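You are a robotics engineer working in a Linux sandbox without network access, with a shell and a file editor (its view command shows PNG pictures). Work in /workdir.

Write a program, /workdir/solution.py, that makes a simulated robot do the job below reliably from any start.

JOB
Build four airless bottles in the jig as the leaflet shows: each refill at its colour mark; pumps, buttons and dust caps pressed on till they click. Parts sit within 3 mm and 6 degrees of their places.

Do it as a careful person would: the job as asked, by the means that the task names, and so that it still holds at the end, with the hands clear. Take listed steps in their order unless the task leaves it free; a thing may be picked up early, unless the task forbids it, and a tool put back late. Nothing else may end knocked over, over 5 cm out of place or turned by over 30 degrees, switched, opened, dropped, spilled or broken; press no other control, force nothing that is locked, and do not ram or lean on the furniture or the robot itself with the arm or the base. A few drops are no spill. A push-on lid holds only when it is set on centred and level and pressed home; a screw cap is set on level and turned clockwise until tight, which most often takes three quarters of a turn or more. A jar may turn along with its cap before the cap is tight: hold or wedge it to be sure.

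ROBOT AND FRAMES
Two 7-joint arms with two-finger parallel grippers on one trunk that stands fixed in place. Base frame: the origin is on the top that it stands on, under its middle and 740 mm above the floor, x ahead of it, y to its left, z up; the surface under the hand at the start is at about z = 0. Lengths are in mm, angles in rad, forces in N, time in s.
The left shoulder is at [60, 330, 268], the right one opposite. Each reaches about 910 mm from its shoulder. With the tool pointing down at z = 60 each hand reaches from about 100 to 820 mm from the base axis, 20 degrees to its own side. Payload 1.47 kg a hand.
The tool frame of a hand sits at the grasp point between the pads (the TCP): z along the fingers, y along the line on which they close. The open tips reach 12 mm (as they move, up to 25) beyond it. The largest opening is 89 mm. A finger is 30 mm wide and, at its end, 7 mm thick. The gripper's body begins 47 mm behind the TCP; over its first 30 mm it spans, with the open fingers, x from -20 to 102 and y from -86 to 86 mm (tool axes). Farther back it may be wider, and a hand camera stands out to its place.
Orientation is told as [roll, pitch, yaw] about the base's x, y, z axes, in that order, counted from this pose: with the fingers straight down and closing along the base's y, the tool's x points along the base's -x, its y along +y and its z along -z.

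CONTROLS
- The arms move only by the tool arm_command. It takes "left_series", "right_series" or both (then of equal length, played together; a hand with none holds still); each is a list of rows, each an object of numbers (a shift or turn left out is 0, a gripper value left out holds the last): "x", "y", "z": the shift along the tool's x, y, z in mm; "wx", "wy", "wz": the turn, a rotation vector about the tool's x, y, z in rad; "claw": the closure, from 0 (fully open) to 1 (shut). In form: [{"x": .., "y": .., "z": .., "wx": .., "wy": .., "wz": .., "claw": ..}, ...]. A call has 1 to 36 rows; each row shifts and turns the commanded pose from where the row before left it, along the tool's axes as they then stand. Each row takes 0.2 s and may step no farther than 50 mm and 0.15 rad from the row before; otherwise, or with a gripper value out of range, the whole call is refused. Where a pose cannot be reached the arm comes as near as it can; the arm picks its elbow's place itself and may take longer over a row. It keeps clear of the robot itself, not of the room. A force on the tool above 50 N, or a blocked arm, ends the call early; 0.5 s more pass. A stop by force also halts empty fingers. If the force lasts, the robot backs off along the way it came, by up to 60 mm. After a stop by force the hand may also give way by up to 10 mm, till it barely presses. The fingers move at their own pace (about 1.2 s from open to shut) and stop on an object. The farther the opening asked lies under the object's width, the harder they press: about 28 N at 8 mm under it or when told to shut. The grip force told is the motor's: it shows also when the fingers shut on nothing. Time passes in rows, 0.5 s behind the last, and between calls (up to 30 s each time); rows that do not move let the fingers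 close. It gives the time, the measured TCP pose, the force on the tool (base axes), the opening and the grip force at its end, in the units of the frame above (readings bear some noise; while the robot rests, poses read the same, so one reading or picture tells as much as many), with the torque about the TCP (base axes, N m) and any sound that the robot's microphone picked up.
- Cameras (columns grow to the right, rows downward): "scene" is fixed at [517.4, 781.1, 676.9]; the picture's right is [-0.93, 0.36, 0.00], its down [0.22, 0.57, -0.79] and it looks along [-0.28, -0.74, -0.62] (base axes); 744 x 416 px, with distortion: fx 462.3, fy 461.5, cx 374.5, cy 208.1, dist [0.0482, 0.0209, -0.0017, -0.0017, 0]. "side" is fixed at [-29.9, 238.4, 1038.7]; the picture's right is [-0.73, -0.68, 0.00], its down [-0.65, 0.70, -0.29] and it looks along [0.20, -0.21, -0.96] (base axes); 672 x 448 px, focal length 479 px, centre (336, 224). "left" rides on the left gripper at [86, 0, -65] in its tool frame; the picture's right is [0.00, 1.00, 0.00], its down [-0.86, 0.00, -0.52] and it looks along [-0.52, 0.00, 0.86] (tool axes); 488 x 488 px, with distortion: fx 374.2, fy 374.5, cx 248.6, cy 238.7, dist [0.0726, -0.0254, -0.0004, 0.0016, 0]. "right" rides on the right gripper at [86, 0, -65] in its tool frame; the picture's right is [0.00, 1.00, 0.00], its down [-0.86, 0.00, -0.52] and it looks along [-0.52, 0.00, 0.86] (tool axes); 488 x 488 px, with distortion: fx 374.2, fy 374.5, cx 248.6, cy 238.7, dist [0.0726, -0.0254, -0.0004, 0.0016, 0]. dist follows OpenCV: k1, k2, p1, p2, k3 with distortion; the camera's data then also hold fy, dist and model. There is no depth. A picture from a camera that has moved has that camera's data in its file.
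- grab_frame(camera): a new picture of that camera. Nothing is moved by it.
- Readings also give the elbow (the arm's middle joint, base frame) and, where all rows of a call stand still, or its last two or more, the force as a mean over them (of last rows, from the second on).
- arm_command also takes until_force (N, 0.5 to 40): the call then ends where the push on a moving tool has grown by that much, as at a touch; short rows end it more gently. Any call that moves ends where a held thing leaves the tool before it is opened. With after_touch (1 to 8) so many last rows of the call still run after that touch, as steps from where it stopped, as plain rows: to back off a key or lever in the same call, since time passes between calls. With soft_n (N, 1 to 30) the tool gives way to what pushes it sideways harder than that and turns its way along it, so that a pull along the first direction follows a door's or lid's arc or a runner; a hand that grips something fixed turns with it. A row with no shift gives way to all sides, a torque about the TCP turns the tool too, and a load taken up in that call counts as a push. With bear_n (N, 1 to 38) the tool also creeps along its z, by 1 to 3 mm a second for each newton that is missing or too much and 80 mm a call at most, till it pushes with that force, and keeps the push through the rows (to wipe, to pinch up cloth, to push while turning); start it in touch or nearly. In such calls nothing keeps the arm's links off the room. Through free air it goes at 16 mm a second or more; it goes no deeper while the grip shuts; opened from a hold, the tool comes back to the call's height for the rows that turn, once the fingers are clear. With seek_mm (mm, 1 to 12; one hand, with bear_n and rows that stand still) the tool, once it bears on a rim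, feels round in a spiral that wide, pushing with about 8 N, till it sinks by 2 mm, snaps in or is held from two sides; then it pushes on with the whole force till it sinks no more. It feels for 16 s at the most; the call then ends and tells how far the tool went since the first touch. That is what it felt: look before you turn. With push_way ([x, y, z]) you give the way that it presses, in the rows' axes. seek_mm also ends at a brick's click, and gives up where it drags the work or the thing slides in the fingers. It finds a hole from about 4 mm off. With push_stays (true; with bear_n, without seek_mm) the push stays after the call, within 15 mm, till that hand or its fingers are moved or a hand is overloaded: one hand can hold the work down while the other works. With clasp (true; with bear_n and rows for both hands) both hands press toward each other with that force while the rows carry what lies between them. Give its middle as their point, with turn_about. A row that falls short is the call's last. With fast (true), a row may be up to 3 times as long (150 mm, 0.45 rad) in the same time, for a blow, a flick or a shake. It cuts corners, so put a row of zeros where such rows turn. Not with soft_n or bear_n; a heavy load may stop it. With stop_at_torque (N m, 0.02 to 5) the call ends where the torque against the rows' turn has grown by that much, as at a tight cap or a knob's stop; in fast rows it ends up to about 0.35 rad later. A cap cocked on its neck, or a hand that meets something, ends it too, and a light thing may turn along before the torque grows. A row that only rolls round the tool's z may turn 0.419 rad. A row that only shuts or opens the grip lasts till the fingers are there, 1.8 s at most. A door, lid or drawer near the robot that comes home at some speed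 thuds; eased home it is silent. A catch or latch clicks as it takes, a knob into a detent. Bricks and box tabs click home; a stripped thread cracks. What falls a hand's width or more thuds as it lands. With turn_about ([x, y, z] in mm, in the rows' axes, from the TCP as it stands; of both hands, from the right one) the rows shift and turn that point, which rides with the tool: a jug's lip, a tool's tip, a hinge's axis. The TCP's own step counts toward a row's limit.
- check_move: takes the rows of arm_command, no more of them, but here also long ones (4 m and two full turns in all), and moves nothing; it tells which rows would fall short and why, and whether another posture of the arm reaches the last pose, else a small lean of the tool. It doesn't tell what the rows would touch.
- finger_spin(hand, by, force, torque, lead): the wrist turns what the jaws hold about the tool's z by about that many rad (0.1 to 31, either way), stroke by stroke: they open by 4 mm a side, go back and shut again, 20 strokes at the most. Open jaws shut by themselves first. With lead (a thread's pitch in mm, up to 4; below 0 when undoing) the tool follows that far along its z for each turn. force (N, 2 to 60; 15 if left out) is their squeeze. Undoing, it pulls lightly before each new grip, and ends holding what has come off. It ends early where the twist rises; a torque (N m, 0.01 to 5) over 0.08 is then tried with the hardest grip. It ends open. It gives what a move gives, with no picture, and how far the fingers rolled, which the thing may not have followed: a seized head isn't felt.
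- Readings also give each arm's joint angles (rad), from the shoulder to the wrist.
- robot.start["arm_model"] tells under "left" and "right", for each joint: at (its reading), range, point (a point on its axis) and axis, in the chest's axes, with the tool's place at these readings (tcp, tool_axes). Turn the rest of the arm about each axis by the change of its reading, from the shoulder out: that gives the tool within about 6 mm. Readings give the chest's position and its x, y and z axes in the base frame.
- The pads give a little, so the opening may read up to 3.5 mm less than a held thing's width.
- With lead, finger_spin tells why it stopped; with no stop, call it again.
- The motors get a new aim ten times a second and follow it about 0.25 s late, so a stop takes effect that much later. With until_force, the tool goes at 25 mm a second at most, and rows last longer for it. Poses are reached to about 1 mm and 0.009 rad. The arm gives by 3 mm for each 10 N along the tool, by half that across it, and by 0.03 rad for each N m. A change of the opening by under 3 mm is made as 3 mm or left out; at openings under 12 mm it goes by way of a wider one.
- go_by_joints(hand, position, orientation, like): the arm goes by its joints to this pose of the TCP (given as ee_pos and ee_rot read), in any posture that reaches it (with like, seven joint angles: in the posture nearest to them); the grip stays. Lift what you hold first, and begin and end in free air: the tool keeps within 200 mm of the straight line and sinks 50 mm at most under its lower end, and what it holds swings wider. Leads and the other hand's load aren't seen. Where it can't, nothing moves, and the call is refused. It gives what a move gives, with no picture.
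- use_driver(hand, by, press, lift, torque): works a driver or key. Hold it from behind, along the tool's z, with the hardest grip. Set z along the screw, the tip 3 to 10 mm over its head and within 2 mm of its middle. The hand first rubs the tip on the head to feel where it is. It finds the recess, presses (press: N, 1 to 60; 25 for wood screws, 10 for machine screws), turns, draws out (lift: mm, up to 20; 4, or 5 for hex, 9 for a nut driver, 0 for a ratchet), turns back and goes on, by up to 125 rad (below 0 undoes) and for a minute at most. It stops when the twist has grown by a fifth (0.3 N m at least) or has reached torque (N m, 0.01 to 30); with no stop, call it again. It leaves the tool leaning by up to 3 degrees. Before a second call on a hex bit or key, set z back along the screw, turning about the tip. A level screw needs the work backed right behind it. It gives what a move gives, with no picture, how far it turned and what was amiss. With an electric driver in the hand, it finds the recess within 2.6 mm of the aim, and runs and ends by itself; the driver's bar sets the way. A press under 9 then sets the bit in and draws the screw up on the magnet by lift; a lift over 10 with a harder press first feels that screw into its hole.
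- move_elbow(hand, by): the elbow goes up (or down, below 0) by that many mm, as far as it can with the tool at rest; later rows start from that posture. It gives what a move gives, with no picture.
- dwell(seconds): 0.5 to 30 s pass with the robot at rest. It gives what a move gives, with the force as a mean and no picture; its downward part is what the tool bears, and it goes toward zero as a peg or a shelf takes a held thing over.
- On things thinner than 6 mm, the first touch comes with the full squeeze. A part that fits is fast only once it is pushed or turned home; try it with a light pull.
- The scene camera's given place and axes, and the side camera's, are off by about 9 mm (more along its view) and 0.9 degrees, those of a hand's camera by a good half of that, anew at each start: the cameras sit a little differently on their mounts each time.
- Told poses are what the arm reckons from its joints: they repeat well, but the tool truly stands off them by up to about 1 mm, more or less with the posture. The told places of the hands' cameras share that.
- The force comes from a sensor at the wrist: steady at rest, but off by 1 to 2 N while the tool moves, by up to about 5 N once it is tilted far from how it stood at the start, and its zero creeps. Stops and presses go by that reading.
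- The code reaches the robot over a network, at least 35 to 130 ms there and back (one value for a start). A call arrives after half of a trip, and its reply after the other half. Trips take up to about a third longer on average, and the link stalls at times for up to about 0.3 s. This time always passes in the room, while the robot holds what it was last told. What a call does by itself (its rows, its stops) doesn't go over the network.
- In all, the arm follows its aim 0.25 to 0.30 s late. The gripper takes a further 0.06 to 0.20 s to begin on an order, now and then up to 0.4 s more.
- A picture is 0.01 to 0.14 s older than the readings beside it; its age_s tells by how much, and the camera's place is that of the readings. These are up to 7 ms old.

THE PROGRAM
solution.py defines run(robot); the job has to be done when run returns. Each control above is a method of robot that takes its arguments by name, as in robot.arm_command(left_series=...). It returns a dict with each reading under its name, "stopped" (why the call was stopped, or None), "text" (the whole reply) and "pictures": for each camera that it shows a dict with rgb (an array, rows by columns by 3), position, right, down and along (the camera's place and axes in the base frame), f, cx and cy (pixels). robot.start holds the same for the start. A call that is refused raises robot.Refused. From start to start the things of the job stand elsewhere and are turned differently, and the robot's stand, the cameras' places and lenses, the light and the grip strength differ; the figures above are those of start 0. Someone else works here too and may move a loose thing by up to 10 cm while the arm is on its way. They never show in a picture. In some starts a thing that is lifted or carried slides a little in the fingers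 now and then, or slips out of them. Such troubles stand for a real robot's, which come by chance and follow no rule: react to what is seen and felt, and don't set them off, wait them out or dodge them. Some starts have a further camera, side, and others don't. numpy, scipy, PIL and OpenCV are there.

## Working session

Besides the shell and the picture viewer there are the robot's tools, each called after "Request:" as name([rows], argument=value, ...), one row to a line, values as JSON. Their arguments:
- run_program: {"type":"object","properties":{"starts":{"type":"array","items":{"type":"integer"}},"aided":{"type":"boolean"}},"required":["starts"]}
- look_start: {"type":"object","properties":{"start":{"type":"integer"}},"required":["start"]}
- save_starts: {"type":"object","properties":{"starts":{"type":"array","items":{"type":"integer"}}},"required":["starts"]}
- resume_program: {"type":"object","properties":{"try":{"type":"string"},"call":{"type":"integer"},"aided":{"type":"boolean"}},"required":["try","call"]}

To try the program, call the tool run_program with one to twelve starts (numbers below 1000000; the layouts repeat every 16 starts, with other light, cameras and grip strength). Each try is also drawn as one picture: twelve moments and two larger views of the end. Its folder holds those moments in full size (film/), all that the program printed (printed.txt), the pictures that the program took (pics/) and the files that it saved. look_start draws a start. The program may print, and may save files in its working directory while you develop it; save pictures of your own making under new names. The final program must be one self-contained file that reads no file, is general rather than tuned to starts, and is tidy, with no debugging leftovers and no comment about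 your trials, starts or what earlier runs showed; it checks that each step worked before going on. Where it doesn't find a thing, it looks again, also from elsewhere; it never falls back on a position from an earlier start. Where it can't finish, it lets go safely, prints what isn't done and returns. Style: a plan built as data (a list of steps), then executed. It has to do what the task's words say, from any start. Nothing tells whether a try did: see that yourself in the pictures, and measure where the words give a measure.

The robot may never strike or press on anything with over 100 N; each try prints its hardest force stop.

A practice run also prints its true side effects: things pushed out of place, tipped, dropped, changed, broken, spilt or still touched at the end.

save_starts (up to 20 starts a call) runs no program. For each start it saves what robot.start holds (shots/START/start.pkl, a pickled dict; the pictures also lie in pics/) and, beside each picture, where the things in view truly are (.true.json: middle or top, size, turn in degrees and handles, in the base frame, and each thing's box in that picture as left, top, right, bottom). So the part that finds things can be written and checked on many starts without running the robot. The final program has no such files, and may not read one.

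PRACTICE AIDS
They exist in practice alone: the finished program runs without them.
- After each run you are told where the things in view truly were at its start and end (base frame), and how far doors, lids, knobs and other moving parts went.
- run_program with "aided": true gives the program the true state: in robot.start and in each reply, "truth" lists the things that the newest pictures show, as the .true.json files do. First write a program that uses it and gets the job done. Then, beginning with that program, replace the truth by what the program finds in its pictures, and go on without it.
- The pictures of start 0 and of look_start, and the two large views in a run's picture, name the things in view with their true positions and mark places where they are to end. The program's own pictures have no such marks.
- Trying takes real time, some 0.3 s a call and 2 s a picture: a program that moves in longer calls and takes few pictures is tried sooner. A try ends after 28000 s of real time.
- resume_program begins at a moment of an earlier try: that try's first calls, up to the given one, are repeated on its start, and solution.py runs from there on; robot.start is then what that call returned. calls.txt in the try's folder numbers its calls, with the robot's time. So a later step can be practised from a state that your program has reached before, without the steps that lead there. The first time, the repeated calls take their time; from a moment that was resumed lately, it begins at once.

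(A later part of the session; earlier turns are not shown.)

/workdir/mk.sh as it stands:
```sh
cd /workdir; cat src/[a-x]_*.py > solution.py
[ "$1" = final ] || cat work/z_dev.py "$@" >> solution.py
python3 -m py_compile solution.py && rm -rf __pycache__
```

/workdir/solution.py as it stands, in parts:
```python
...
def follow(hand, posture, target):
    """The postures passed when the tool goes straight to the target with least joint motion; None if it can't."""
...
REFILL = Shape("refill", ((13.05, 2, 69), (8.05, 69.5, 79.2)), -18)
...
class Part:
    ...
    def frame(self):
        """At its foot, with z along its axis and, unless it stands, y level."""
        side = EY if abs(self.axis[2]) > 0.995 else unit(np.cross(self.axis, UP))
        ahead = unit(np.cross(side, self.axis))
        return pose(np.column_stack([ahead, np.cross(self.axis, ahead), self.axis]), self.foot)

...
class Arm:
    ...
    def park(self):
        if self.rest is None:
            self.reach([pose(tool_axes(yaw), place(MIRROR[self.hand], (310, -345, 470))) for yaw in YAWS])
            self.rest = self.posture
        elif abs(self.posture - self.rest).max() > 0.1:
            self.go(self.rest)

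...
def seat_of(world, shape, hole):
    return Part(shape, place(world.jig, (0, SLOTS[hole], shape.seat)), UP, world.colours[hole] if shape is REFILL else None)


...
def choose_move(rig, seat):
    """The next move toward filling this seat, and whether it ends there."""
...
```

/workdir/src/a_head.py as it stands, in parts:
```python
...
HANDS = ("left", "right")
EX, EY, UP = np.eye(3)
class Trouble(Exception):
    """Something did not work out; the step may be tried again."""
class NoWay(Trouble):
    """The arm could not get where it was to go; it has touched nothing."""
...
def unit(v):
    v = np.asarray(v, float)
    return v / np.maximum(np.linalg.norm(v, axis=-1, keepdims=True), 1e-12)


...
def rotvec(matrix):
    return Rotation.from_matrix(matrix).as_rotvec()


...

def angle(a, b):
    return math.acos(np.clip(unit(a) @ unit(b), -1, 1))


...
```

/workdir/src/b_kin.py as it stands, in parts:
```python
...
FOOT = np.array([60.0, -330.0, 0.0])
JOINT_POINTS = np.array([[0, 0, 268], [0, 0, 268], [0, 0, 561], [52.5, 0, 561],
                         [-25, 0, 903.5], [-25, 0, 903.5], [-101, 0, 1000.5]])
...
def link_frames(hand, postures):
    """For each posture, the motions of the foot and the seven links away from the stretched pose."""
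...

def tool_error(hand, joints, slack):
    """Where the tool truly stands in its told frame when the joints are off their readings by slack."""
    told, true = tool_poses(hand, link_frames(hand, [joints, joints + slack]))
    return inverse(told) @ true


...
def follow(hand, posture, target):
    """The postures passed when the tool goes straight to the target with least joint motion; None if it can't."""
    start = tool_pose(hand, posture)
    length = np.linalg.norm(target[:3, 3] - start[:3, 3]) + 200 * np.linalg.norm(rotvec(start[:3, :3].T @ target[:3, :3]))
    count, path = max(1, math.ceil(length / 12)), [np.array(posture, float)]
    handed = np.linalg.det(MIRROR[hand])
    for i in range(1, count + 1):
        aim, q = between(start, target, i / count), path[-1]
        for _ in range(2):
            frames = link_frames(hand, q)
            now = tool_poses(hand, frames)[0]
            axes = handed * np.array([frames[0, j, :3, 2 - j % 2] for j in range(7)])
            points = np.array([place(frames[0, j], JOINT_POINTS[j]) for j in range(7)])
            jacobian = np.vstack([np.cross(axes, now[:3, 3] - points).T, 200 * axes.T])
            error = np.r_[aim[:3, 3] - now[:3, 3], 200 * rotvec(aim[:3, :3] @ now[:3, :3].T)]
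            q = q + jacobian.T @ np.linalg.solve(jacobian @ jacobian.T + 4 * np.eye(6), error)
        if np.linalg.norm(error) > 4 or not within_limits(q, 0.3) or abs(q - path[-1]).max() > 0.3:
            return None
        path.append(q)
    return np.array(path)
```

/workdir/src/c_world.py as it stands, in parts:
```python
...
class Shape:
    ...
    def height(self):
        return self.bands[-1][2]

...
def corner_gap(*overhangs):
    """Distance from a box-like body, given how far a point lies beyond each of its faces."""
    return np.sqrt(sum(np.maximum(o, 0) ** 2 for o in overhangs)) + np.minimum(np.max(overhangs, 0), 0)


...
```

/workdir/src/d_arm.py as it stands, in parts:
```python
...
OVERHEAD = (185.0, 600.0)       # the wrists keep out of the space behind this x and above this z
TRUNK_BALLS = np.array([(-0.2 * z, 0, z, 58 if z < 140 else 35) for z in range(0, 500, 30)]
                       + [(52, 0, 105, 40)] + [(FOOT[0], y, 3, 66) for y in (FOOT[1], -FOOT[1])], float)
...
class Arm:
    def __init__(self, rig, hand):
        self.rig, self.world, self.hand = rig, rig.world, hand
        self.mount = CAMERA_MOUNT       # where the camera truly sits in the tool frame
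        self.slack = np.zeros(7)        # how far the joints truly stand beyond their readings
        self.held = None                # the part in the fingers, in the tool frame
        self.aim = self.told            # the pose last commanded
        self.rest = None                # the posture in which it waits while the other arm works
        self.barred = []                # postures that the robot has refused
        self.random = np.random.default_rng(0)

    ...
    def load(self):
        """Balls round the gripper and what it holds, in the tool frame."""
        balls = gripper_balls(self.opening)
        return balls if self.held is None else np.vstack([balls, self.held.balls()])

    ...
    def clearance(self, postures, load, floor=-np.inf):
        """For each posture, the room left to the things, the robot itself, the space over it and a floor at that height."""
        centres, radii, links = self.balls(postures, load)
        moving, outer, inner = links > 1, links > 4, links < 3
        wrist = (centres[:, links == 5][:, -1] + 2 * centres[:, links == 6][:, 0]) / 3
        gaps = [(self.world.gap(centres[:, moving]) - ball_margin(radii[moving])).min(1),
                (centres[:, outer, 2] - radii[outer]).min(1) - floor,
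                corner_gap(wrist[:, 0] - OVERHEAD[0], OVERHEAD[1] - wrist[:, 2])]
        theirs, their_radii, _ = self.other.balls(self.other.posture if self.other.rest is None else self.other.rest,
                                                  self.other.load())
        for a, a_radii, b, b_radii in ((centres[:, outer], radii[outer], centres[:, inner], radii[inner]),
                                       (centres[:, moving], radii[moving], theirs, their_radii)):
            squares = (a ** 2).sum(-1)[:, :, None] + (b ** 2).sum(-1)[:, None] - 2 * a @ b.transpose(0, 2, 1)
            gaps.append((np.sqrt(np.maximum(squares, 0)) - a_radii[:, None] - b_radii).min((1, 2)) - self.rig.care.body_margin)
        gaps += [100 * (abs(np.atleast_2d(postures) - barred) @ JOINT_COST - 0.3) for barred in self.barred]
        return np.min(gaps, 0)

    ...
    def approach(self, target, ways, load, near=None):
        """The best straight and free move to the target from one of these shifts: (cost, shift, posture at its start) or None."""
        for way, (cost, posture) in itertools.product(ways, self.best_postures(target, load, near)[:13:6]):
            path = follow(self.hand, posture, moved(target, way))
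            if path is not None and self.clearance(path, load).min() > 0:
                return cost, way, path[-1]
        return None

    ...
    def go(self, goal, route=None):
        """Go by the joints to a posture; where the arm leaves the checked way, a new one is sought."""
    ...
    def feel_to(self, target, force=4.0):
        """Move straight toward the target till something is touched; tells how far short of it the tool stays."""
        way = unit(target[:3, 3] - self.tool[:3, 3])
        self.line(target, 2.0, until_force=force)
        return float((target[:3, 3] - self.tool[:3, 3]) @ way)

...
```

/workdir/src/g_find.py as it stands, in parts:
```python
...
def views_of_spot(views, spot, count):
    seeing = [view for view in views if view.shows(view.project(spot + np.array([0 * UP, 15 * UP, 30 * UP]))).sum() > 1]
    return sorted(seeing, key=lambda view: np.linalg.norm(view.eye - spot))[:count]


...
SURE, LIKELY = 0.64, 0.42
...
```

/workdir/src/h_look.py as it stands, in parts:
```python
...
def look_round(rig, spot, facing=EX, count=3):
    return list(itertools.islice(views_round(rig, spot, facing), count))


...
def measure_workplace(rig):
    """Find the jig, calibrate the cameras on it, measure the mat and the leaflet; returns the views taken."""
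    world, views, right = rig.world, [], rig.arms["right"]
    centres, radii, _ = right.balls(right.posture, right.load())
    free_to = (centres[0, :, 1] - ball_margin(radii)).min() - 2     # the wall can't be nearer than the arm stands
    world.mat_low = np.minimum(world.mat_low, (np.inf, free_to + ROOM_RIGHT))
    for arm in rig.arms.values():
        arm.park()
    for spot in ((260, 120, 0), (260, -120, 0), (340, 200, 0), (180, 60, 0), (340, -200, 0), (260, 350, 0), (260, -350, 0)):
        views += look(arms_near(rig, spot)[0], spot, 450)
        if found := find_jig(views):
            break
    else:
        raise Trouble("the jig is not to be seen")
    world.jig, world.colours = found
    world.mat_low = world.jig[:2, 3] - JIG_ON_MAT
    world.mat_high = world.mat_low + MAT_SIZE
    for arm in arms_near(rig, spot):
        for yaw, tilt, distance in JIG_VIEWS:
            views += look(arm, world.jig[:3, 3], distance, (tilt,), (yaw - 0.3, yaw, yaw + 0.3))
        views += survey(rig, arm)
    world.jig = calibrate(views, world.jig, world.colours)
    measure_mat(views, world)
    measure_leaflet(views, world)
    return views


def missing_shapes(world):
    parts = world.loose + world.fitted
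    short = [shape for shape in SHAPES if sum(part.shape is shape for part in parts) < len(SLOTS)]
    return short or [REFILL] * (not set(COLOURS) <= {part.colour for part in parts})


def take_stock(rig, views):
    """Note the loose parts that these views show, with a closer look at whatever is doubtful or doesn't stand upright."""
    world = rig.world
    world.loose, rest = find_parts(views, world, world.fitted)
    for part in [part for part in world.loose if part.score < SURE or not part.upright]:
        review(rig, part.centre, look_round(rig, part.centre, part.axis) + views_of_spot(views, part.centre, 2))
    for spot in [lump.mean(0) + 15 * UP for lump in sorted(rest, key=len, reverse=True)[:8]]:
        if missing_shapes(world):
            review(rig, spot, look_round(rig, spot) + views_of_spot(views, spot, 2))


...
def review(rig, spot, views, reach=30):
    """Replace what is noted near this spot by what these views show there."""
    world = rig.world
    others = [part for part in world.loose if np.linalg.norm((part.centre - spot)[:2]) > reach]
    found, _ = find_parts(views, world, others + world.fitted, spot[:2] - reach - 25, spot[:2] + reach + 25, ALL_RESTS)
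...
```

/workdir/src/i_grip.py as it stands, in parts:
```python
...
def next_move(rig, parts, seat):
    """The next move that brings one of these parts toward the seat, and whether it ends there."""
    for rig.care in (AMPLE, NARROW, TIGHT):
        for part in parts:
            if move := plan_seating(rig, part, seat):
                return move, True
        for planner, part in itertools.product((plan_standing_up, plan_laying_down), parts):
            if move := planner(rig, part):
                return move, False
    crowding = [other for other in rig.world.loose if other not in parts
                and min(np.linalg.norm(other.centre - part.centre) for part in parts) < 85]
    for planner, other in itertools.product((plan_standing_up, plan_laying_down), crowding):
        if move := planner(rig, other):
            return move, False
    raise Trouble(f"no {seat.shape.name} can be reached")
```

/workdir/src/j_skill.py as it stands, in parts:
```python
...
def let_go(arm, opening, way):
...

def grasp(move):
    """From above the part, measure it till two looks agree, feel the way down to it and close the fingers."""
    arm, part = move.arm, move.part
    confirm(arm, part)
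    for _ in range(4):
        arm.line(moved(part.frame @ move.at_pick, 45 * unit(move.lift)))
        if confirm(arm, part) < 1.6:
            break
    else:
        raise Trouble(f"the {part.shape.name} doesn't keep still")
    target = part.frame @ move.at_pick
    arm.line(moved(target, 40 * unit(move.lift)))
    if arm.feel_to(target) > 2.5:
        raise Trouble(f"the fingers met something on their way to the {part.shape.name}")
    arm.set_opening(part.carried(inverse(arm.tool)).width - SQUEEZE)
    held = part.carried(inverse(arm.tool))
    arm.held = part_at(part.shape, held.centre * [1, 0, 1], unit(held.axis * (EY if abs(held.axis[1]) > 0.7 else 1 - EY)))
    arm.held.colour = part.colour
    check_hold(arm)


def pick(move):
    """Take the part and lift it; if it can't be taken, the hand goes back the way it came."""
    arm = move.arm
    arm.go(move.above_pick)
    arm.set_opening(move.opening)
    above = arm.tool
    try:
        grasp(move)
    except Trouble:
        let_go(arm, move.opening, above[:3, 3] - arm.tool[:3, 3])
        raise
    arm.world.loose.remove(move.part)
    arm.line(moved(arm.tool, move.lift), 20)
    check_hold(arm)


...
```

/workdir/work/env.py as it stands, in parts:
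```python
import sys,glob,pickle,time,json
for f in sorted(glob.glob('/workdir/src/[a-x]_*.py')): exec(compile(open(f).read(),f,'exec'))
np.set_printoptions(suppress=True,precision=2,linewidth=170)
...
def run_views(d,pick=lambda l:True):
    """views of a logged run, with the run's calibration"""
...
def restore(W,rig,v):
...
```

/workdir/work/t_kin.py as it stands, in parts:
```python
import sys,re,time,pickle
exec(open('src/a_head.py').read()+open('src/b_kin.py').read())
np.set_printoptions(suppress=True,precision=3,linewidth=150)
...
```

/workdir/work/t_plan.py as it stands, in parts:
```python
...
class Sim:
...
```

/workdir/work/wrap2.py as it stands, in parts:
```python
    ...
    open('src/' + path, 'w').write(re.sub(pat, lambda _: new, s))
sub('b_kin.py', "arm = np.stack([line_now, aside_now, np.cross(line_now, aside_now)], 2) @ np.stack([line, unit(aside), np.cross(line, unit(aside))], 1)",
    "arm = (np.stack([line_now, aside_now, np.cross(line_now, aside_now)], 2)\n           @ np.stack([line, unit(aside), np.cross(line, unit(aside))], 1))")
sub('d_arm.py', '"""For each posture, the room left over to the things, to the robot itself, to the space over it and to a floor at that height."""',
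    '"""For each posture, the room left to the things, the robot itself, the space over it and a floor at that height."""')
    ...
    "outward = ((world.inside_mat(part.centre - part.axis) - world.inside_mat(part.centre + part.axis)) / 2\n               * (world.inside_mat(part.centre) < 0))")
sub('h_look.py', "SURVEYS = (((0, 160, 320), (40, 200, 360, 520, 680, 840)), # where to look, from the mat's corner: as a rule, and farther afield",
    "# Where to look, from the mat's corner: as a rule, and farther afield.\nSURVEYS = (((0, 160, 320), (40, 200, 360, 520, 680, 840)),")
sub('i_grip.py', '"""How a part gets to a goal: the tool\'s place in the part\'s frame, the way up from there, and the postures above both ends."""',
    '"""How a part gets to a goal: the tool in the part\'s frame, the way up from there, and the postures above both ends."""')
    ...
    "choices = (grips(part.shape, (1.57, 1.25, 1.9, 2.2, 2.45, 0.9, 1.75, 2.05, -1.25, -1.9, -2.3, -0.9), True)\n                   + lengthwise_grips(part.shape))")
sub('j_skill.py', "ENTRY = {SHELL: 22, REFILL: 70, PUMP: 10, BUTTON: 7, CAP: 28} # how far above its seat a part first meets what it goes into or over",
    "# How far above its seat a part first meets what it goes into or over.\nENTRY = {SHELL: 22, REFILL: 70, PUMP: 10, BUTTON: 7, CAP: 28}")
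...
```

```bash
cd /workdir && (for s in 0 1 2 3 4 5 6 7; do ls work/cache$s.pkl; done >/dev/null; cat work/par.sh; cat work/t_p3.py; cat work/sum.sh) && cat > work/ed1.py <<'EOF'
import re
def sub(path, old, new):
    s = open('/workdir/src/' + path).read()
    assert s.count(old) == 1, (path, old, s.count(old))
    open('/workdir/src/' + path, 'w').write(s.replace(old, new))
sub('a_head.py', '''def angle(a, b):''', '''def apart(a, b):
    """How far two poses are apart, with the turn counted at a lever of 200 mm."""
    return np.linalg.norm(b[:3, 3] - a[:3, 3]) + 200 * np.linalg.norm(rotvec(a[:3, :3].T @ b[:3, :3]))


def angle(a, b):''')
sub('b_kin.py', '''    length = np.linalg.norm(target[:3, 3] - start[:3, 3]) + 200 * np.linalg.norm(rotvec(start[:3, :3].T @ target[:3, :3]))
    count, path = max(1, math.ceil(length / 12)), [np.array(posture, float)]''', '''    count, path = max(1, math.ceil(apart(start, target) / 12)), [np.array(posture, float)]''')
sub('b_kin.py', '''def tool_error(hand, joints, slack):''', '''def elbow_rolls(postures):
    """How far the elbow is rolled from its highest place about the line from the shoulder to the wrist; above 0 outward."""
    frames = link_frames("right", postures)
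    elbow, wrist = (frames[:, i, :3, :3] @ JOINT_POINTS[i] + frames[:, i, :3, 3] - FOOT - JOINT_POINTS[0] for i in (3, 5))
    outward = np.cross(unit(wrist), UP)
    return np.arctan2((elbow * outward).sum(1), (elbow * np.cross(outward, unit(wrist))).sum(1))


def tool_error(hand, joints, slack):''')
sub('d_arm.py', '''TRUNK_BALLS = ''', '''ELBOW_ROLL = (-0.95, 1.5)       # beyond these the robot may put the elbow elsewhere than it is asked to
TRUNK_BALLS = ''')
sub('d_arm.py', '''        self.random = ''', '''        self.missed = []                # tool poses at which a part could not be taken
        self.random = ''')
sub('d_arm.py', '''        """For each posture, the room left to the things, the robot itself, the space over it and a floor at that height."""
''', '''        """For each posture, the room left to the things, to a floor at that height, to the robot itself and to its limits."""
''')
sub('d_arm.py', '''                corner_gap(wrist[:, 0] - OVERHEAD[0], OVERHEAD[1] - wrist[:, 2])]
''', '''                corner_gap(wrist[:, 0] - OVERHEAD[0], OVERHEAD[1] - wrist[:, 2]),
                200 * (np.ptp(ELBOW_ROLL) / 2 - abs(elbow_rolls(postures) - np.mean(ELBOW_ROLL)))]
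''')
sub('d_arm.py', '''        """The best straight and free move to the target from one of these shifts: (cost, shift, posture at its start) or None."""
''', '''        """The best straight and free move to the target from one of these shifts: (cost, shift, posture at its start) or None."""
        if any(apart(target, missed) < 70 for missed in self.missed):
            return None
''')
sub('j_skill.py', '''    if arm.feel_to(target) > 2.5:
        raise Trouble(f"the fingers met something on their way to the {part.shape.name}")
''', '''    if arm.feel_to(target) > 2.5:
        if not arm.rig.state["stopped"]:
            raise NoWay(f"the {arm.hand} arm fell short of the {part.shape.name}")
        raise Trouble(f"the fingers met something on their way to the {part.shape.name}")
''')
sub('j_skill.py', '''    """Take the part and lift it; if it can't be taken, the hand goes back the way it came."""''',
    '''    """Take the part and lift it; if it can't be taken, the hand goes back the way it came and will try another grip."""''')
sub('j_skill.py', '''    except Trouble:
        let_go(arm, move.opening, above''', '''    except Trouble:
        arm.missed.append(move.part.frame @ move.at_pick)
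        let_go(arm, move.opening, above''')
sub('i_grip.py', '''    raise Trouble(f"no {seat.shape.name} can be reached")''', '''    for arm in rig.arms.values():
        arm.missed.clear()
    raise Trouble(f"no {seat.shape.name} can be reached")''')
sub('h_look.py', '''def missing_shapes(world):
    parts = world.loose + world.fitted
''', '''def missing_shapes(world, surer_than=-np.inf):
    parts = [part for part in world.loose if part.score > surer_than] + world.fitted
''')
sub('h_look.py', '''    for part in [part for part in world.loose if part.score < SURE or not part.upright]:
        review(rig, part.centre, look_round(rig, part.centre, part.axis) + views_of_spot(views, part.centre, 2))
''', '''    for part in sorted(world.loose, key=lambda part: -part.score):
        if part.score < SURE and not missing_shapes(world, part.score):     # the set is complete without it
            world.loose = [other for other in world.loose if other is not part]
        elif part.score < SURE or not part.upright:
            review(rig, part.centre, look_round(rig, part.centre, part.axis) + views_of_spot(views, part.centre, 2))
''')
EOF
python3 work/ed1.py && cat > work/t_roll.py <<'EOF'
exec(open('/workdir/work/env.py').read())
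R=pickle.load(open('/workdir/work/like.pkl','rb')); A=pickle.load(open('/workdir/work/likeA.pkl','rb'))
r=elbow_rolls(np.array([x[3] for x in R])); print(abs(r-A[:,1]).max())
print(elbow_rolls([[-1.227,-1.141,0.735,2.189,-0.435,2.087,2.786],[1.11,-1.63,-0.73,2.79,-0.7,2.07,0.38],[0.74,-1.82,-0.97,3.11,-0.93,2.03,0.21]]))
import collections
print(collections.Counter((x[0][4:],x[2][0]) for x,a in zip(R,r) if a<-.95)); print(collections.Counter((x[0][4:],x[2][0]) for x,a in zip(R,r) if a>1.5))
for s in range(16):
    st=pickle.load(open(f'/workdir/shots/{s}/start.pkl','rb')); print(elbow_rolls([st[h+'_joint angles'] for h in HANDS]),end=' ')
EOF
python3 work/t_roll.py
```

```text
export OMP_NUM_THREADS=1 OPENBLAS_NUM_THREADS=1
p=$1; shift; a=(); b=(); i=0; for s in "$@"; do if [ $((i%2)) = 0 ]; then a+=($s); else b+=($s); fi; i=$((i+1)); done
python3 $p ${a[@]} > /tmp/a.txt 2>&1 & python3 $p ${b[@]} > /tmp/b.txt 2>&1; wait
cat /tmp/a.txt /tmp/b.txt | sed 's/np.float64//g' | grep -v -e leaflet -e '^$' | cut -c1-260
import sys; seeds=[int(a) for a in sys.argv[1:]]; sys.argv=sys.argv[:1]
exec(open('/workdir/work/t_plan.py').read())
for seed in seeds:
  rnd=np.random.default_rng(seed); n=0; t0=time.time()
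  for s in rnd.choice([0,1,2,5,8,13,12],3,replace=False):
    W,rig=make(s); base=W.loose; k=0
    while k<12:
        sh=SHAPES[rnd.integers(5)]; c=W.jig[:3,3]*[1,1,0]+[rnd.uniform(-190,235),rnd.uniform(-430,365),0]; m=W.inside_mat(c)
        foot=np.hypot(c[0]-60,abs(c[1])-330)
        if foot<110 or np.hypot(*c[:2])<120: continue
        out=-EX if c[0]<W.jig[0,3] else EX; kind='stand'
        if -sh.radius<m<1 and sh is not PUMP: ax=turn(rnd.normal()*.15*UP)@out; c=c+out*(sh.height/2+rnd.uniform(0,12)+max(m,-0)); kind='lie'
        elif -sh.radius<m<1: ax=unit(UP+.4*out); c=c+out*(18+m-sh.radius+16); kind='lean'
        elif foot<150 or np.hypot(*c[:2])<170 or m<0: ax=UP
        elif rnd.uniform()<.05: ax=turn(rnd.uniform(0,7)*UP)@EX; kind='lie'
        elif rnd.uniform()<.02 and sh is not REFILL: ax=-UP; kind='inv'
        else: continue
        p=part_at(sh,c+resting_height(sh,c,np.array(ax)[None,None],W).item()*UP,np.array(ax,float)); p.colour=W.colours[0] if sh is REFILL else None; p.score=.8
        B=p.balls()
        if kind=='lie' and m<1 and p.centre[2]>sh.radius+1: p.foot=p.foot+out*8; p.foot[2]=sh.radius; B=p.balls()
        if (W.room_gap(B[:,:3]+[0,0,0])<min(B[:,2].min()-W.floor(B[:,:3]).max(),sh.radius)-1).any(): continue
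        k+=1; W.loose=[q for q in base if SHAPES.index(q.shape)>=SHAPES.index(sh) and q.gap(B[:,:3]).min()>sh.radius+14]+[p]
        W.fitted=[seat_of(W,x,h) for x in SHAPES[:SHAPES.index(sh)] for h in range(4)]; notes=[]; t=time.time()
        bring(rig,seat_of(W,sh,int(rnd.integers(4))),notes,p); n+=1
        if any('FAIL' in x or 'NOROUTE' in x for x in notes) or len(notes)>2 or time.time()-t>45: print(s,kind,round(foot),np.int32(W.jig[:2,3]),*notes,round(time.time()-t),flush=True)
  print('done',n,round(time.time()-t0))
# short summary of runs: troubles, odd parts, pecks
for d in "$@"; do for r in runs/$d*; do echo "== $r $(tail -1 $r/calls.txt | cut -d' ' -f1,2) fitted $(grep -cE '^.{13,15} < fit_part' $r/out.txt) snaps $(grep -c ' snap' $r/out.txt) setdowns $(grep -c '> set_down' $r/out.txt) refused $(grep -c REFUSED $r/out.txt)"; grep -E '^\[[^]]*\] +! fit_part |^\[[^]]*\] +! pick NoWay|< feel_way_in \[ ?-?([1-9]|0\.[0-9])|< feel_way_in \[[ -]*0\. +-?[0-9]\.[0-9]|< press|< find_by_outline|> put_aside|Error|leant|DROP' $r/out.txt | grep -v 'injected' | sed 's/stopped in row [0-9]* ([a-z ]*)://; s/; the commanded.*//; s/  */ /g; s/! fit_part Trouble/!/' | cut -c1-130; done; done
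5.065392549852277e-16
[-1.37  1.65  1.65]
Counter({('start216', 'r'): 12, ('start77', 'r'): 2, ('start45', 'l'): 1, ('start47', 'r'): 1})
Counter({('start216', 'l'): 6, ('start216', 'r'): 3, ('start36', 'l'): 1, ('start48', 'l'): 1})
[0.12 0.15] [ 0.05 -0.32] [0.08 0.67] [0.81 0.2 ] [0.2  0.27] [0.24 0.09] [ 0.03 -0.53] [ 0.   -0.43] [ 0.71 -0.01] [0.72 0.09] [ 0.03 -0.52] [0.15 0.22] [-0.01 -0.48] [ 0.78 -0.01] [0.1  0.38] [ 0.02 -0.39] 
```

```bash
cd /workdir; ls work/parts*.pkl | tr '\n' ' '; time bash work/par.sh work/t_plan.py 0 1 2 3 4 5 6 7 8 9 10 11 12 13 14 15 2>&1 | cut -c1-130
```

```text
work/parts0.pkl work/parts1.pkl work/parts10.pkl work/parts11.pkl work/parts12.pkl work/parts13.pkl work/parts15.pkl work/parts2.pkl work/parts3.pkl work/parts4.pkl work/parts5.pkl work/parts6.pkl work/parts7.pkl work/parts8.pkl work/parts9.pkl 0 l refill[138 419  13][-1.  0.  0.] lay p90 o18 3s
0 l refill[441 364  23][-0.5  0.9  0. ] up0 p54 o18 1s
0 r pump[ 174 -269   23][-0.4  0.   0.9] seat p23 o18 9s
0 r dust cap[ 528 -157   16][1. 0. 0.] up0 p60 o18 1s
4 l button[ 527 -125   11][ 1.  -0.2 -0. ] lay p90 o9 2s
4 l button[425 -35  21][1. 0. 0.] up27 p82 o18 1s
6 l refill[569 163  13][ 1. -0.  0.] lay p90 o9 2s
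6 l refill[425 132  23][ 0.5 -0.9  0. ] up0 p54 o18 1s
8 r dust cap[106 -48  16][-1. -0. -0.] lay p90 o9 2s
8 r dust cap[ 343 -213   26][ 0.5 -0.9  0. ] up0 p54 o18 1s
10 r button[ 176 -365   12][-0.5 -0.   0.9] up0 p60 o18 23s
12 l refill[170 339  39] seat p23 o18 20s
Traceback (most recent call last):
  File "/workdir/work/t_plan.py", line 32, in <module>
    W,rig=make(s); notes=[]
          ~~~~^^^
  File "/workdir/work/t_plan.py", line 9, in make
    d,m,order=pickle.load(open(f'/workdir/work/cache{s}.pkl','rb')); W=World(*d); W.colours=order
                          ~~~~^^^^^^^^^^^^^^^^^^^^^^^^^^^^^^^^^^^^
FileNotFoundError: [Errno 2] No such file or directory: '/workdir/work/cache14.pkl'
3 r dust cap[ 540 -195   16][ 1.  -0.1  0. ] up0 p60 o18 1s
5 l refill[555 358  13][ 1. -0.  0.] lay p90 o9 3s
5 l refill[440 461  23][ 0.5 -0.9  0. ] up0 p54 o18 1s
5 l dust cap[ 164 -127   16][-1.  0. -0.] up0 p54 o18 1s
5 r dust cap[ 538 -155   16][ 1.  -0.2 -0. ] up0 p60 o18 1s
7 r button[ 531 -309   11][1. 0. 0.] up27 p73 o18 1s
9 r shell[132 232  16][1.  0.2 0. ] up0 p60 o18 2s
11 r dust cap[ 533 -288   16][ 1. -0.  0.] up0 p60 o18 7s
11 l dust cap[ 161 -283   16][-1. -0. -0.] lay p90 o9 8s
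11 l dust cap[ 392 -166   26][-1. -0.  0.] up0 p54 o18 1s
13 l refill[ 97 412  13][-1.  -0.1  0. ] lay p120 o9 30s
13 l refill[358 350  23][-0.5  0.9  0. ] up0 p54 o18 1s
13 r dust cap[ 495 -230   16][ 1.  -0.1  0. ] up23 p69 o18 2s
real	2m53.944s
user	5m35.804s
sys	0m1.810s
```

```bash
cd /workdir && cat > work/t_216.py <<'EOF'
import sys; sys.argv=sys.argv[:1]
exec(open('/workdir/work/t_plan.py').read())
W,rig,V=run_views('036',lambda l:246<l['n']<250)
restore(W,rig,V[-1]); st=dict(rig.state); rig.robot=Sim(st)
start=pickle.load(open('/workdir/shots/8/start.pkl','rb')); rig.state.update({k:v for k,v in start.items() if k.startswith(('left_','right_'))})
for a in rig.arms.values(): a.park()
seat=seat_of(W,REFILL,2)
for k in range(5):
    t=time.time(); m,f=choose_move(rig,seat); T=m.part.frame@m.at_pick
    p=follow(m.arm.hand,m.above_pick,T)
    print(m.arm.hand,f,np.degrees(angle(m.at_pick[:3,2],-UP)).round(),T[:3,3],T[:3,2],m.lift,p[-1],elbow_rolls(p)[[0,-1]],round(time.time()-t)); m.arm.missed.append(T)
EOF
python3 work/t_216.py; time bash work/par.sh work/t_p3.py 1 2 | cut -c1-200; bash mk.sh
```

```text
left True 11.0 [166.19 377.75  96.32] [-0.05 -0.19 -0.98] [26.87 26.87 95.  ] [ 0.8  -0.89 -1.02  2.9   2.49 -0.99 -1.4 ] [0.88 0.78] 7
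left True 11.0 [167.98 373.43  96.32] [-0.17  0.1  -0.98] [38.  0. 95.] [ 1.26 -0.72 -0.99  2.92  2.43 -1.04 -2.72] [0.7  0.61] 7
left True 23.0 [171.01 376.39  97.71] [-0.38 -0.1  -0.92] [ 0.  0. 95.] [-0.01 -0.81 -0.39  3.03 -0.27  1.31  0.16] [0.38 0.32] 21
left True 23.0 [169.51 378.98  97.71] [-0.28 -0.28 -0.92] [ 0.  0. 95.] [-0.25 -0.84 -0.39  3.05 -0.17  1.29  0.4 ] [0.4  0.33] 17
left True 11.0 [176.22 374.9   96.32] [-0.2   0.   -0.98] [ 0.  0. 95.] [ 0.55 -1.6  -0.99  3.09 -0.89  1.81  0.52] [1.44 1.42] 19
done 36 90
done 36 85
real	1m30.209s
user	2m53.137s
sys	0m1.148s
```

Request:
run_program(starts=[216,221,232])

```text
start 216: the program ran to its end; ended at 1320 s after 974 calls; force stops 0; side effects: none; picture: runs/039_start216/film.png
truly, at the start (base frame, mm): outer shell middle [219.0, 421.0, 47.0], turned -16.0 degrees; serum refill middle [318.0, 348.0, 50.0], turned 36.0 degrees; outer shell middle [310.0, 219.0, 47.0], turned -72.0 degrees; serum refill middle [164.0, 376.0, 50.0], turned -50.0 degrees; outer shell middle [378.0, 182.0, 47.0], turned -137.0 degrees; serum refill middle [424.0, 339.0, 50.0], turned 100.0 degrees; outer shell middle [222.0, 285.0, 47.0], turned -132.0 degrees; serum refill middle [274.0, 345.0, 50.0], turned -90.0 degrees; airless pump middle [121.0, 156.0, 23.0], turned 15.0 degrees; push button middle [149.0, 92.0, 19.0], turned -99.0 degrees; dust cap middle [105.0, -49.0, 16.0], turned -90.0 degrees; airless pump middle [353.0, -18.0, 28.0], turned 5.0 degrees; push button middle [294.0, -252.0, 19.0], turned -104.0 degrees; dust cap middle [320.0, -162.0, 27.0], turned -3.0 degrees; airless pump middle [414.0, -13.0, 28.0], turned 140.0 degrees; push button middle [277.0, -325.0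, 19.0], turned 162.0 degrees
truly, at the end (base frame, mm): outer shell middle [241.0, 163.0, 53.0], turned -46.0 degrees; serum refill middle [241.0, 162.0, 60.0], turned -9.0 degrees; outer shell middle [241.0, 40.0, 53.0], turned -45.0 degrees; serum refill middle [240.0, 101.0, 60.0], turned -150.0 degrees; outer shell middle [240.0, -23.0, 53.0], turned -136.0 degrees; serum refill middle [241.0, 40.0, 60.0], turned 58.0 degrees; outer shell middle [241.0, 101.0, 53.0], turned -177.0 degrees; serum refill middle [240.0, -23.0, 60.0], turned -165.0 degrees; airless pump middle [241.0, 163.0, 108.0], turned -91.0 degrees; push button middle [240.0, -23.0, 128.0], turned -90.0 degrees; dust cap middle [241.0, 163.0, 125.0], turned -139.0 degrees; airless pump middle [240.0, -23.0, 108.0], turned 4.0 degrees; push button middle [241.0, 40.0, 128.0], turned -92.0 degrees; dust cap middle [240.0, -23.0, 125.0], turned 13.0 degrees; airless pump middle [241.0, 101.0, 108.0], turned 125.0 degrees; push button middle [241.0, 163.0, 128.0], turned -90.0 degrees
fit the button of bottle 4: the button is not where it was seen

start 221: the program ran to its end; ended at 1325 s after 912 calls; force stops 0; side effects: none; picture: runs/039_start221/film.png
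truly, at the start (base frame, mm): outer shell middle [159.0, 212.0, 47.0], turned -34.0 degrees; serum refill middle [360.0, 448.0, 50.0], turned 28.0 degrees; outer shell middle [344.0, 116.0, 47.0], turned 35.0 degrees; serum refill middle [97.0, 413.0, 13.0], turned 93.0 degrees; outer shell middle [309.0, 239.0, 47.0], turned 55.0 degrees; serum refill middle [440.0, 449.0, 50.0], turned 79.0 degrees; outer shell middle [239.0, 348.0, 47.0], turned -22.0 degrees; serum refill middle [265.0, 419.0, 50.0], turned -87.0 degrees; airless pump middle [207.0, -46.0, 28.0], turned -52.0 degrees; push button middle [113.0, 53.0, 9.0], turned 116.0 degrees; dust cap middle [118.0, -173.0, 17.0], turned 149.0 degrees; airless pump middle [341.0, 61.0, 28.0], turned -89.0 degrees; push button middle [411.0, -73.0, 19.0], turned -95.0 degrees; dust cap middle [230.0, -232.0, 27.0], turned 170.0 degrees; airless pump middle [428.0, 272.0, 28.0], turned 171.0 degrees; push button middle [415.0, -224.0, 19.0], turned 161.0 degrees
truly, at the end (base frame, mm): outer shell middle [240.0, 139.0, 53.0], turned -79.0 degrees; serum refill middle [239.0, 262.0, 60.0], turned 0.0 degrees; outer shell middle [240.0, 77.0, 53.0], turned 8.0 degrees; serum refill middle [239.0, 200.0, 60.0], turned 86.0 degrees; outer shell middle [239.0, 201.0, 53.0], turned 55.0 degrees; serum refill middle [240.0, 138.0, 60.0], turned 22.0 degrees; outer shell middle [240.0, 262.0, 53.0], turned -36.0 degrees; serum refill middle [240.0, 77.0, 60.0], turned -159.0 degrees; airless pump middle [240.0, 139.0, 108.0], turned -7.0 degrees; push button middle [240.0, 77.0, 128.0], turned -92.0 degrees; dust cap middle [240.0, 77.0, 125.0], turned -121.0 degrees; airless pump middle [240.0, 77.0, 108.0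], turned -118.0 degrees; push button middle [240.0, 139.0, 128.0], turned -91.0 degrees; dust cap middle [240.0, 139.0, 125.0], turned -100.0 degrees; airless pump middle [239.0, 201.0, 108.0], turned 156.0 degrees; push button middle [240.0, 262.0, 128.0], turned -90.0 degrees

start 232: the program ran to its end; ended at 1113 s after 797 calls; force stops 0; side effects: none; picture: runs/039_start232/film.png
truly, at the start (base frame, mm): outer shell middle [219.0, 421.0, 47.0], turned -16.0 degrees; serum refill middle [318.0, 348.0, 50.0], turned 36.0 degrees; outer shell middle [310.0, 219.0, 47.0], turned -72.0 degrees; serum refill middle [164.0, 376.0, 50.0], turned -50.0 degrees; outer shell middle [378.0, 182.0, 47.0], turned -137.0 degrees; serum refill middle [424.0, 339.0, 50.0], turned 100.0 degrees; outer shell middle [222.0, 285.0, 47.0], turned -132.0 degrees; serum refill middle [274.0, 345.0, 50.0], turned -90.0 degrees; airless pump middle [121.0, 156.0, 23.0], turned 15.0 degrees; push button middle [149.0, 92.0, 19.0], turned -99.0 degrees; dust cap middle [105.0, -49.0, 16.0], turned -90.0 degrees; airless pump middle [353.0, -18.0, 28.0], turned 5.0 degrees; push button middle [294.0, -252.0, 19.0], turned -104.0 degrees; dust cap middle [320.0, -162.0, 27.0], turned -3.0 degrees; airless pump middle [414.0, -13.0, 28.0], turned 140.0 degrees; push button middle [277.0, -325.0, 19.0], turned 162.0 degrees
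truly, at the end (base frame, mm): outer shell middle [240.0, 162.0, 53.0], turned -16.0 degrees; serum refill middle [240.0, 163.0, 60.0], turned -5.0 degrees; outer shell middle [241.0, 39.0, 53.0], turned -60.0 degrees; serum refill middle [241.0, 100.0, 60.0], turned -64.0 degrees; outer shell middle [241.0, -23.0, 53.0], turned -137.0 degrees; serum refill middle [241.0, 39.0, 60.0], turned 25.0 degrees; outer shell middle [240.0, 100.0, 53.0], turned -115.0 degrees; serum refill middle [241.0, -23.0, 60.0], turned -163.0 degrees; airless pump middle [240.0, 162.0, 108.0], turned -92.0 degrees; push button middle [241.0, -23.0, 128.0], turned -89.0 degrees; dust cap middle [240.0, 162.0, 125.0], turned 55.0 degrees; airless pump middle [241.0, -23.0, 108.0], turned 35.0 degrees; push button middle [241.0, 39.0, 128.0], turned -91.0 degrees; dust cap middle [241.0, -23.0, 125.0], turned 87.0 degrees; airless pump middle [240.0, 100.0, 108.0], turned 126.0 degrees; push button middle [240.0, 162.0, 128.0], turned -91.0 degrees
```

```bash
cd /workdir; rm -rf snap/src_c8b; cp -r src snap/src_c8b; bash work/sum.sh 039; cat > work/t_dev.py <<'EOF'
exec(open('/workdir/work/env.py').read())
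for f in sorted(glob.glob(f'/workdir/runs/{sys.argv[1]}*/go.pkl')):
    G=pickle.load(open(f,'rb')); L=np.array([g[2] for g in G]); A=np.array([g[3] for g in G])
    e=lambda q:(lambda fr:fr[:,3,:3,:3]@JOINT_POINTS[3]+fr[:,3,:3,3])(link_frames('right',q))
    d=np.linalg.norm(e(L)-e(A),axis=1); r=elbow_rolls(L)
    print(f.split('/')[-2],len(G),'worst elbow deviations',np.sort(d)[-4:].round(),'rolls',r.min().round(2),r.max().round(2))
EOF
python3 work/t_dev.py 039; grep -h REFUSED runs/039*/out.txt | cut -c1-330 | head -5
```

```text
== runs/039_start216 972 1320.4 fitted 21 snaps 12 setdowns 3 refused 2
[ 188 280.1] < press_home True 0.1s
[ 611 839.0] ! the button is not where it was seen 
[ 795 1093.2] < feel_way_in [-0.66 0.61 0. ] 0.0s
[ 863 1176.3] < feel_way_in [-0.66 0.61 0. ] 0.1s
== runs/039_start221 912 1324.9 fitted 20 snaps 12 setdowns 3 refused 0
[ 270 411.5] ! pick NoWay the left arm fell short of its aim 
== runs/039_start232 796 1113.1 fitted 20 snaps 12 setdowns 2 refused 1
[ 247 371.0] ! pick NoWay the left arm fell short of the refill 
[ 256 389.1] ! pick NoWay the left arm fell short of its aim 
039_start216 346 worst elbow deviations [15. 18. 28. 31.] rolls -0.66 1.16
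039_start221 364 worst elbow deviations [14. 14. 14. 20.] rolls -0.85 1.42
039_start232 240 worst elbow deviations [15. 16. 28. 33.] rolls -0.44 1.15
[ 261  396.9] REFUSED go_by_joints it found no way there; nothing moved {'left': array([ 0.7 , -0.78, -0.59,  2.5 ,  1.73, -0.4 , -1.12]), 'right': array([ 0.09, -0.63, -0.08,  1.88, -0.05,  1.88, -2.08])} left [ 0.75 -0.7  -0.45  2.49  1.3   0.01 -0.76] [531.58 267.45 439.6 ]
[ 385  553.9] REFUSED go_by_joints it found no way there; nothing moved {'left': array([ 1.14, -0.51,  0.28,  2.73,  1.83, -0.16, -1.11]), 'right': array([ 0.09, -0.63, -0.08,  1.88, -0.05,  1.88, -2.08])} left [ 0.91 -0.66  0.17  2.73  0.97  0.53 -1.15] [220.84 -45.76 280.58]
[ 393  585.1] REFUSED go_by_joints it found no way there; nothing moved {'left': array([ 1.15, -0.51,  0.27,  2.72,  1.85, -0.17, -1.13]), 'right': array([ 0.03, -0.63, -0.05,  1.88, -0.02,  1.88, -2.63])} left [ 0.9  -0.66  0.18  2.73  0.98  0.53 -1.16] [221.32 -45.59 280.46]
```

```bash
cd /workdir && bash mk.sh final && python3 work/lint.py && md5sum solution.py
```

```text
unused top/def: [('run', 2138)]
unused in standing_axes 1164 ['world', 'spot']
unused in leaning_axes 1183 ['world', 'spot']
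unused in outline 1003 ['view']
unused in outline 1042 ['view']
attrs never read: []
lines 2145 max len 130 over 120: 77 over 130: 0
[(2134, 'print(f"{step.title}: {mishap}")'), (2143, 'print("Not done: " + "; ".join(step.title for step in plan[done:len(plan) - clear]))')]
02068a264d5d84118c5c67645a9717e9  solution.py
```

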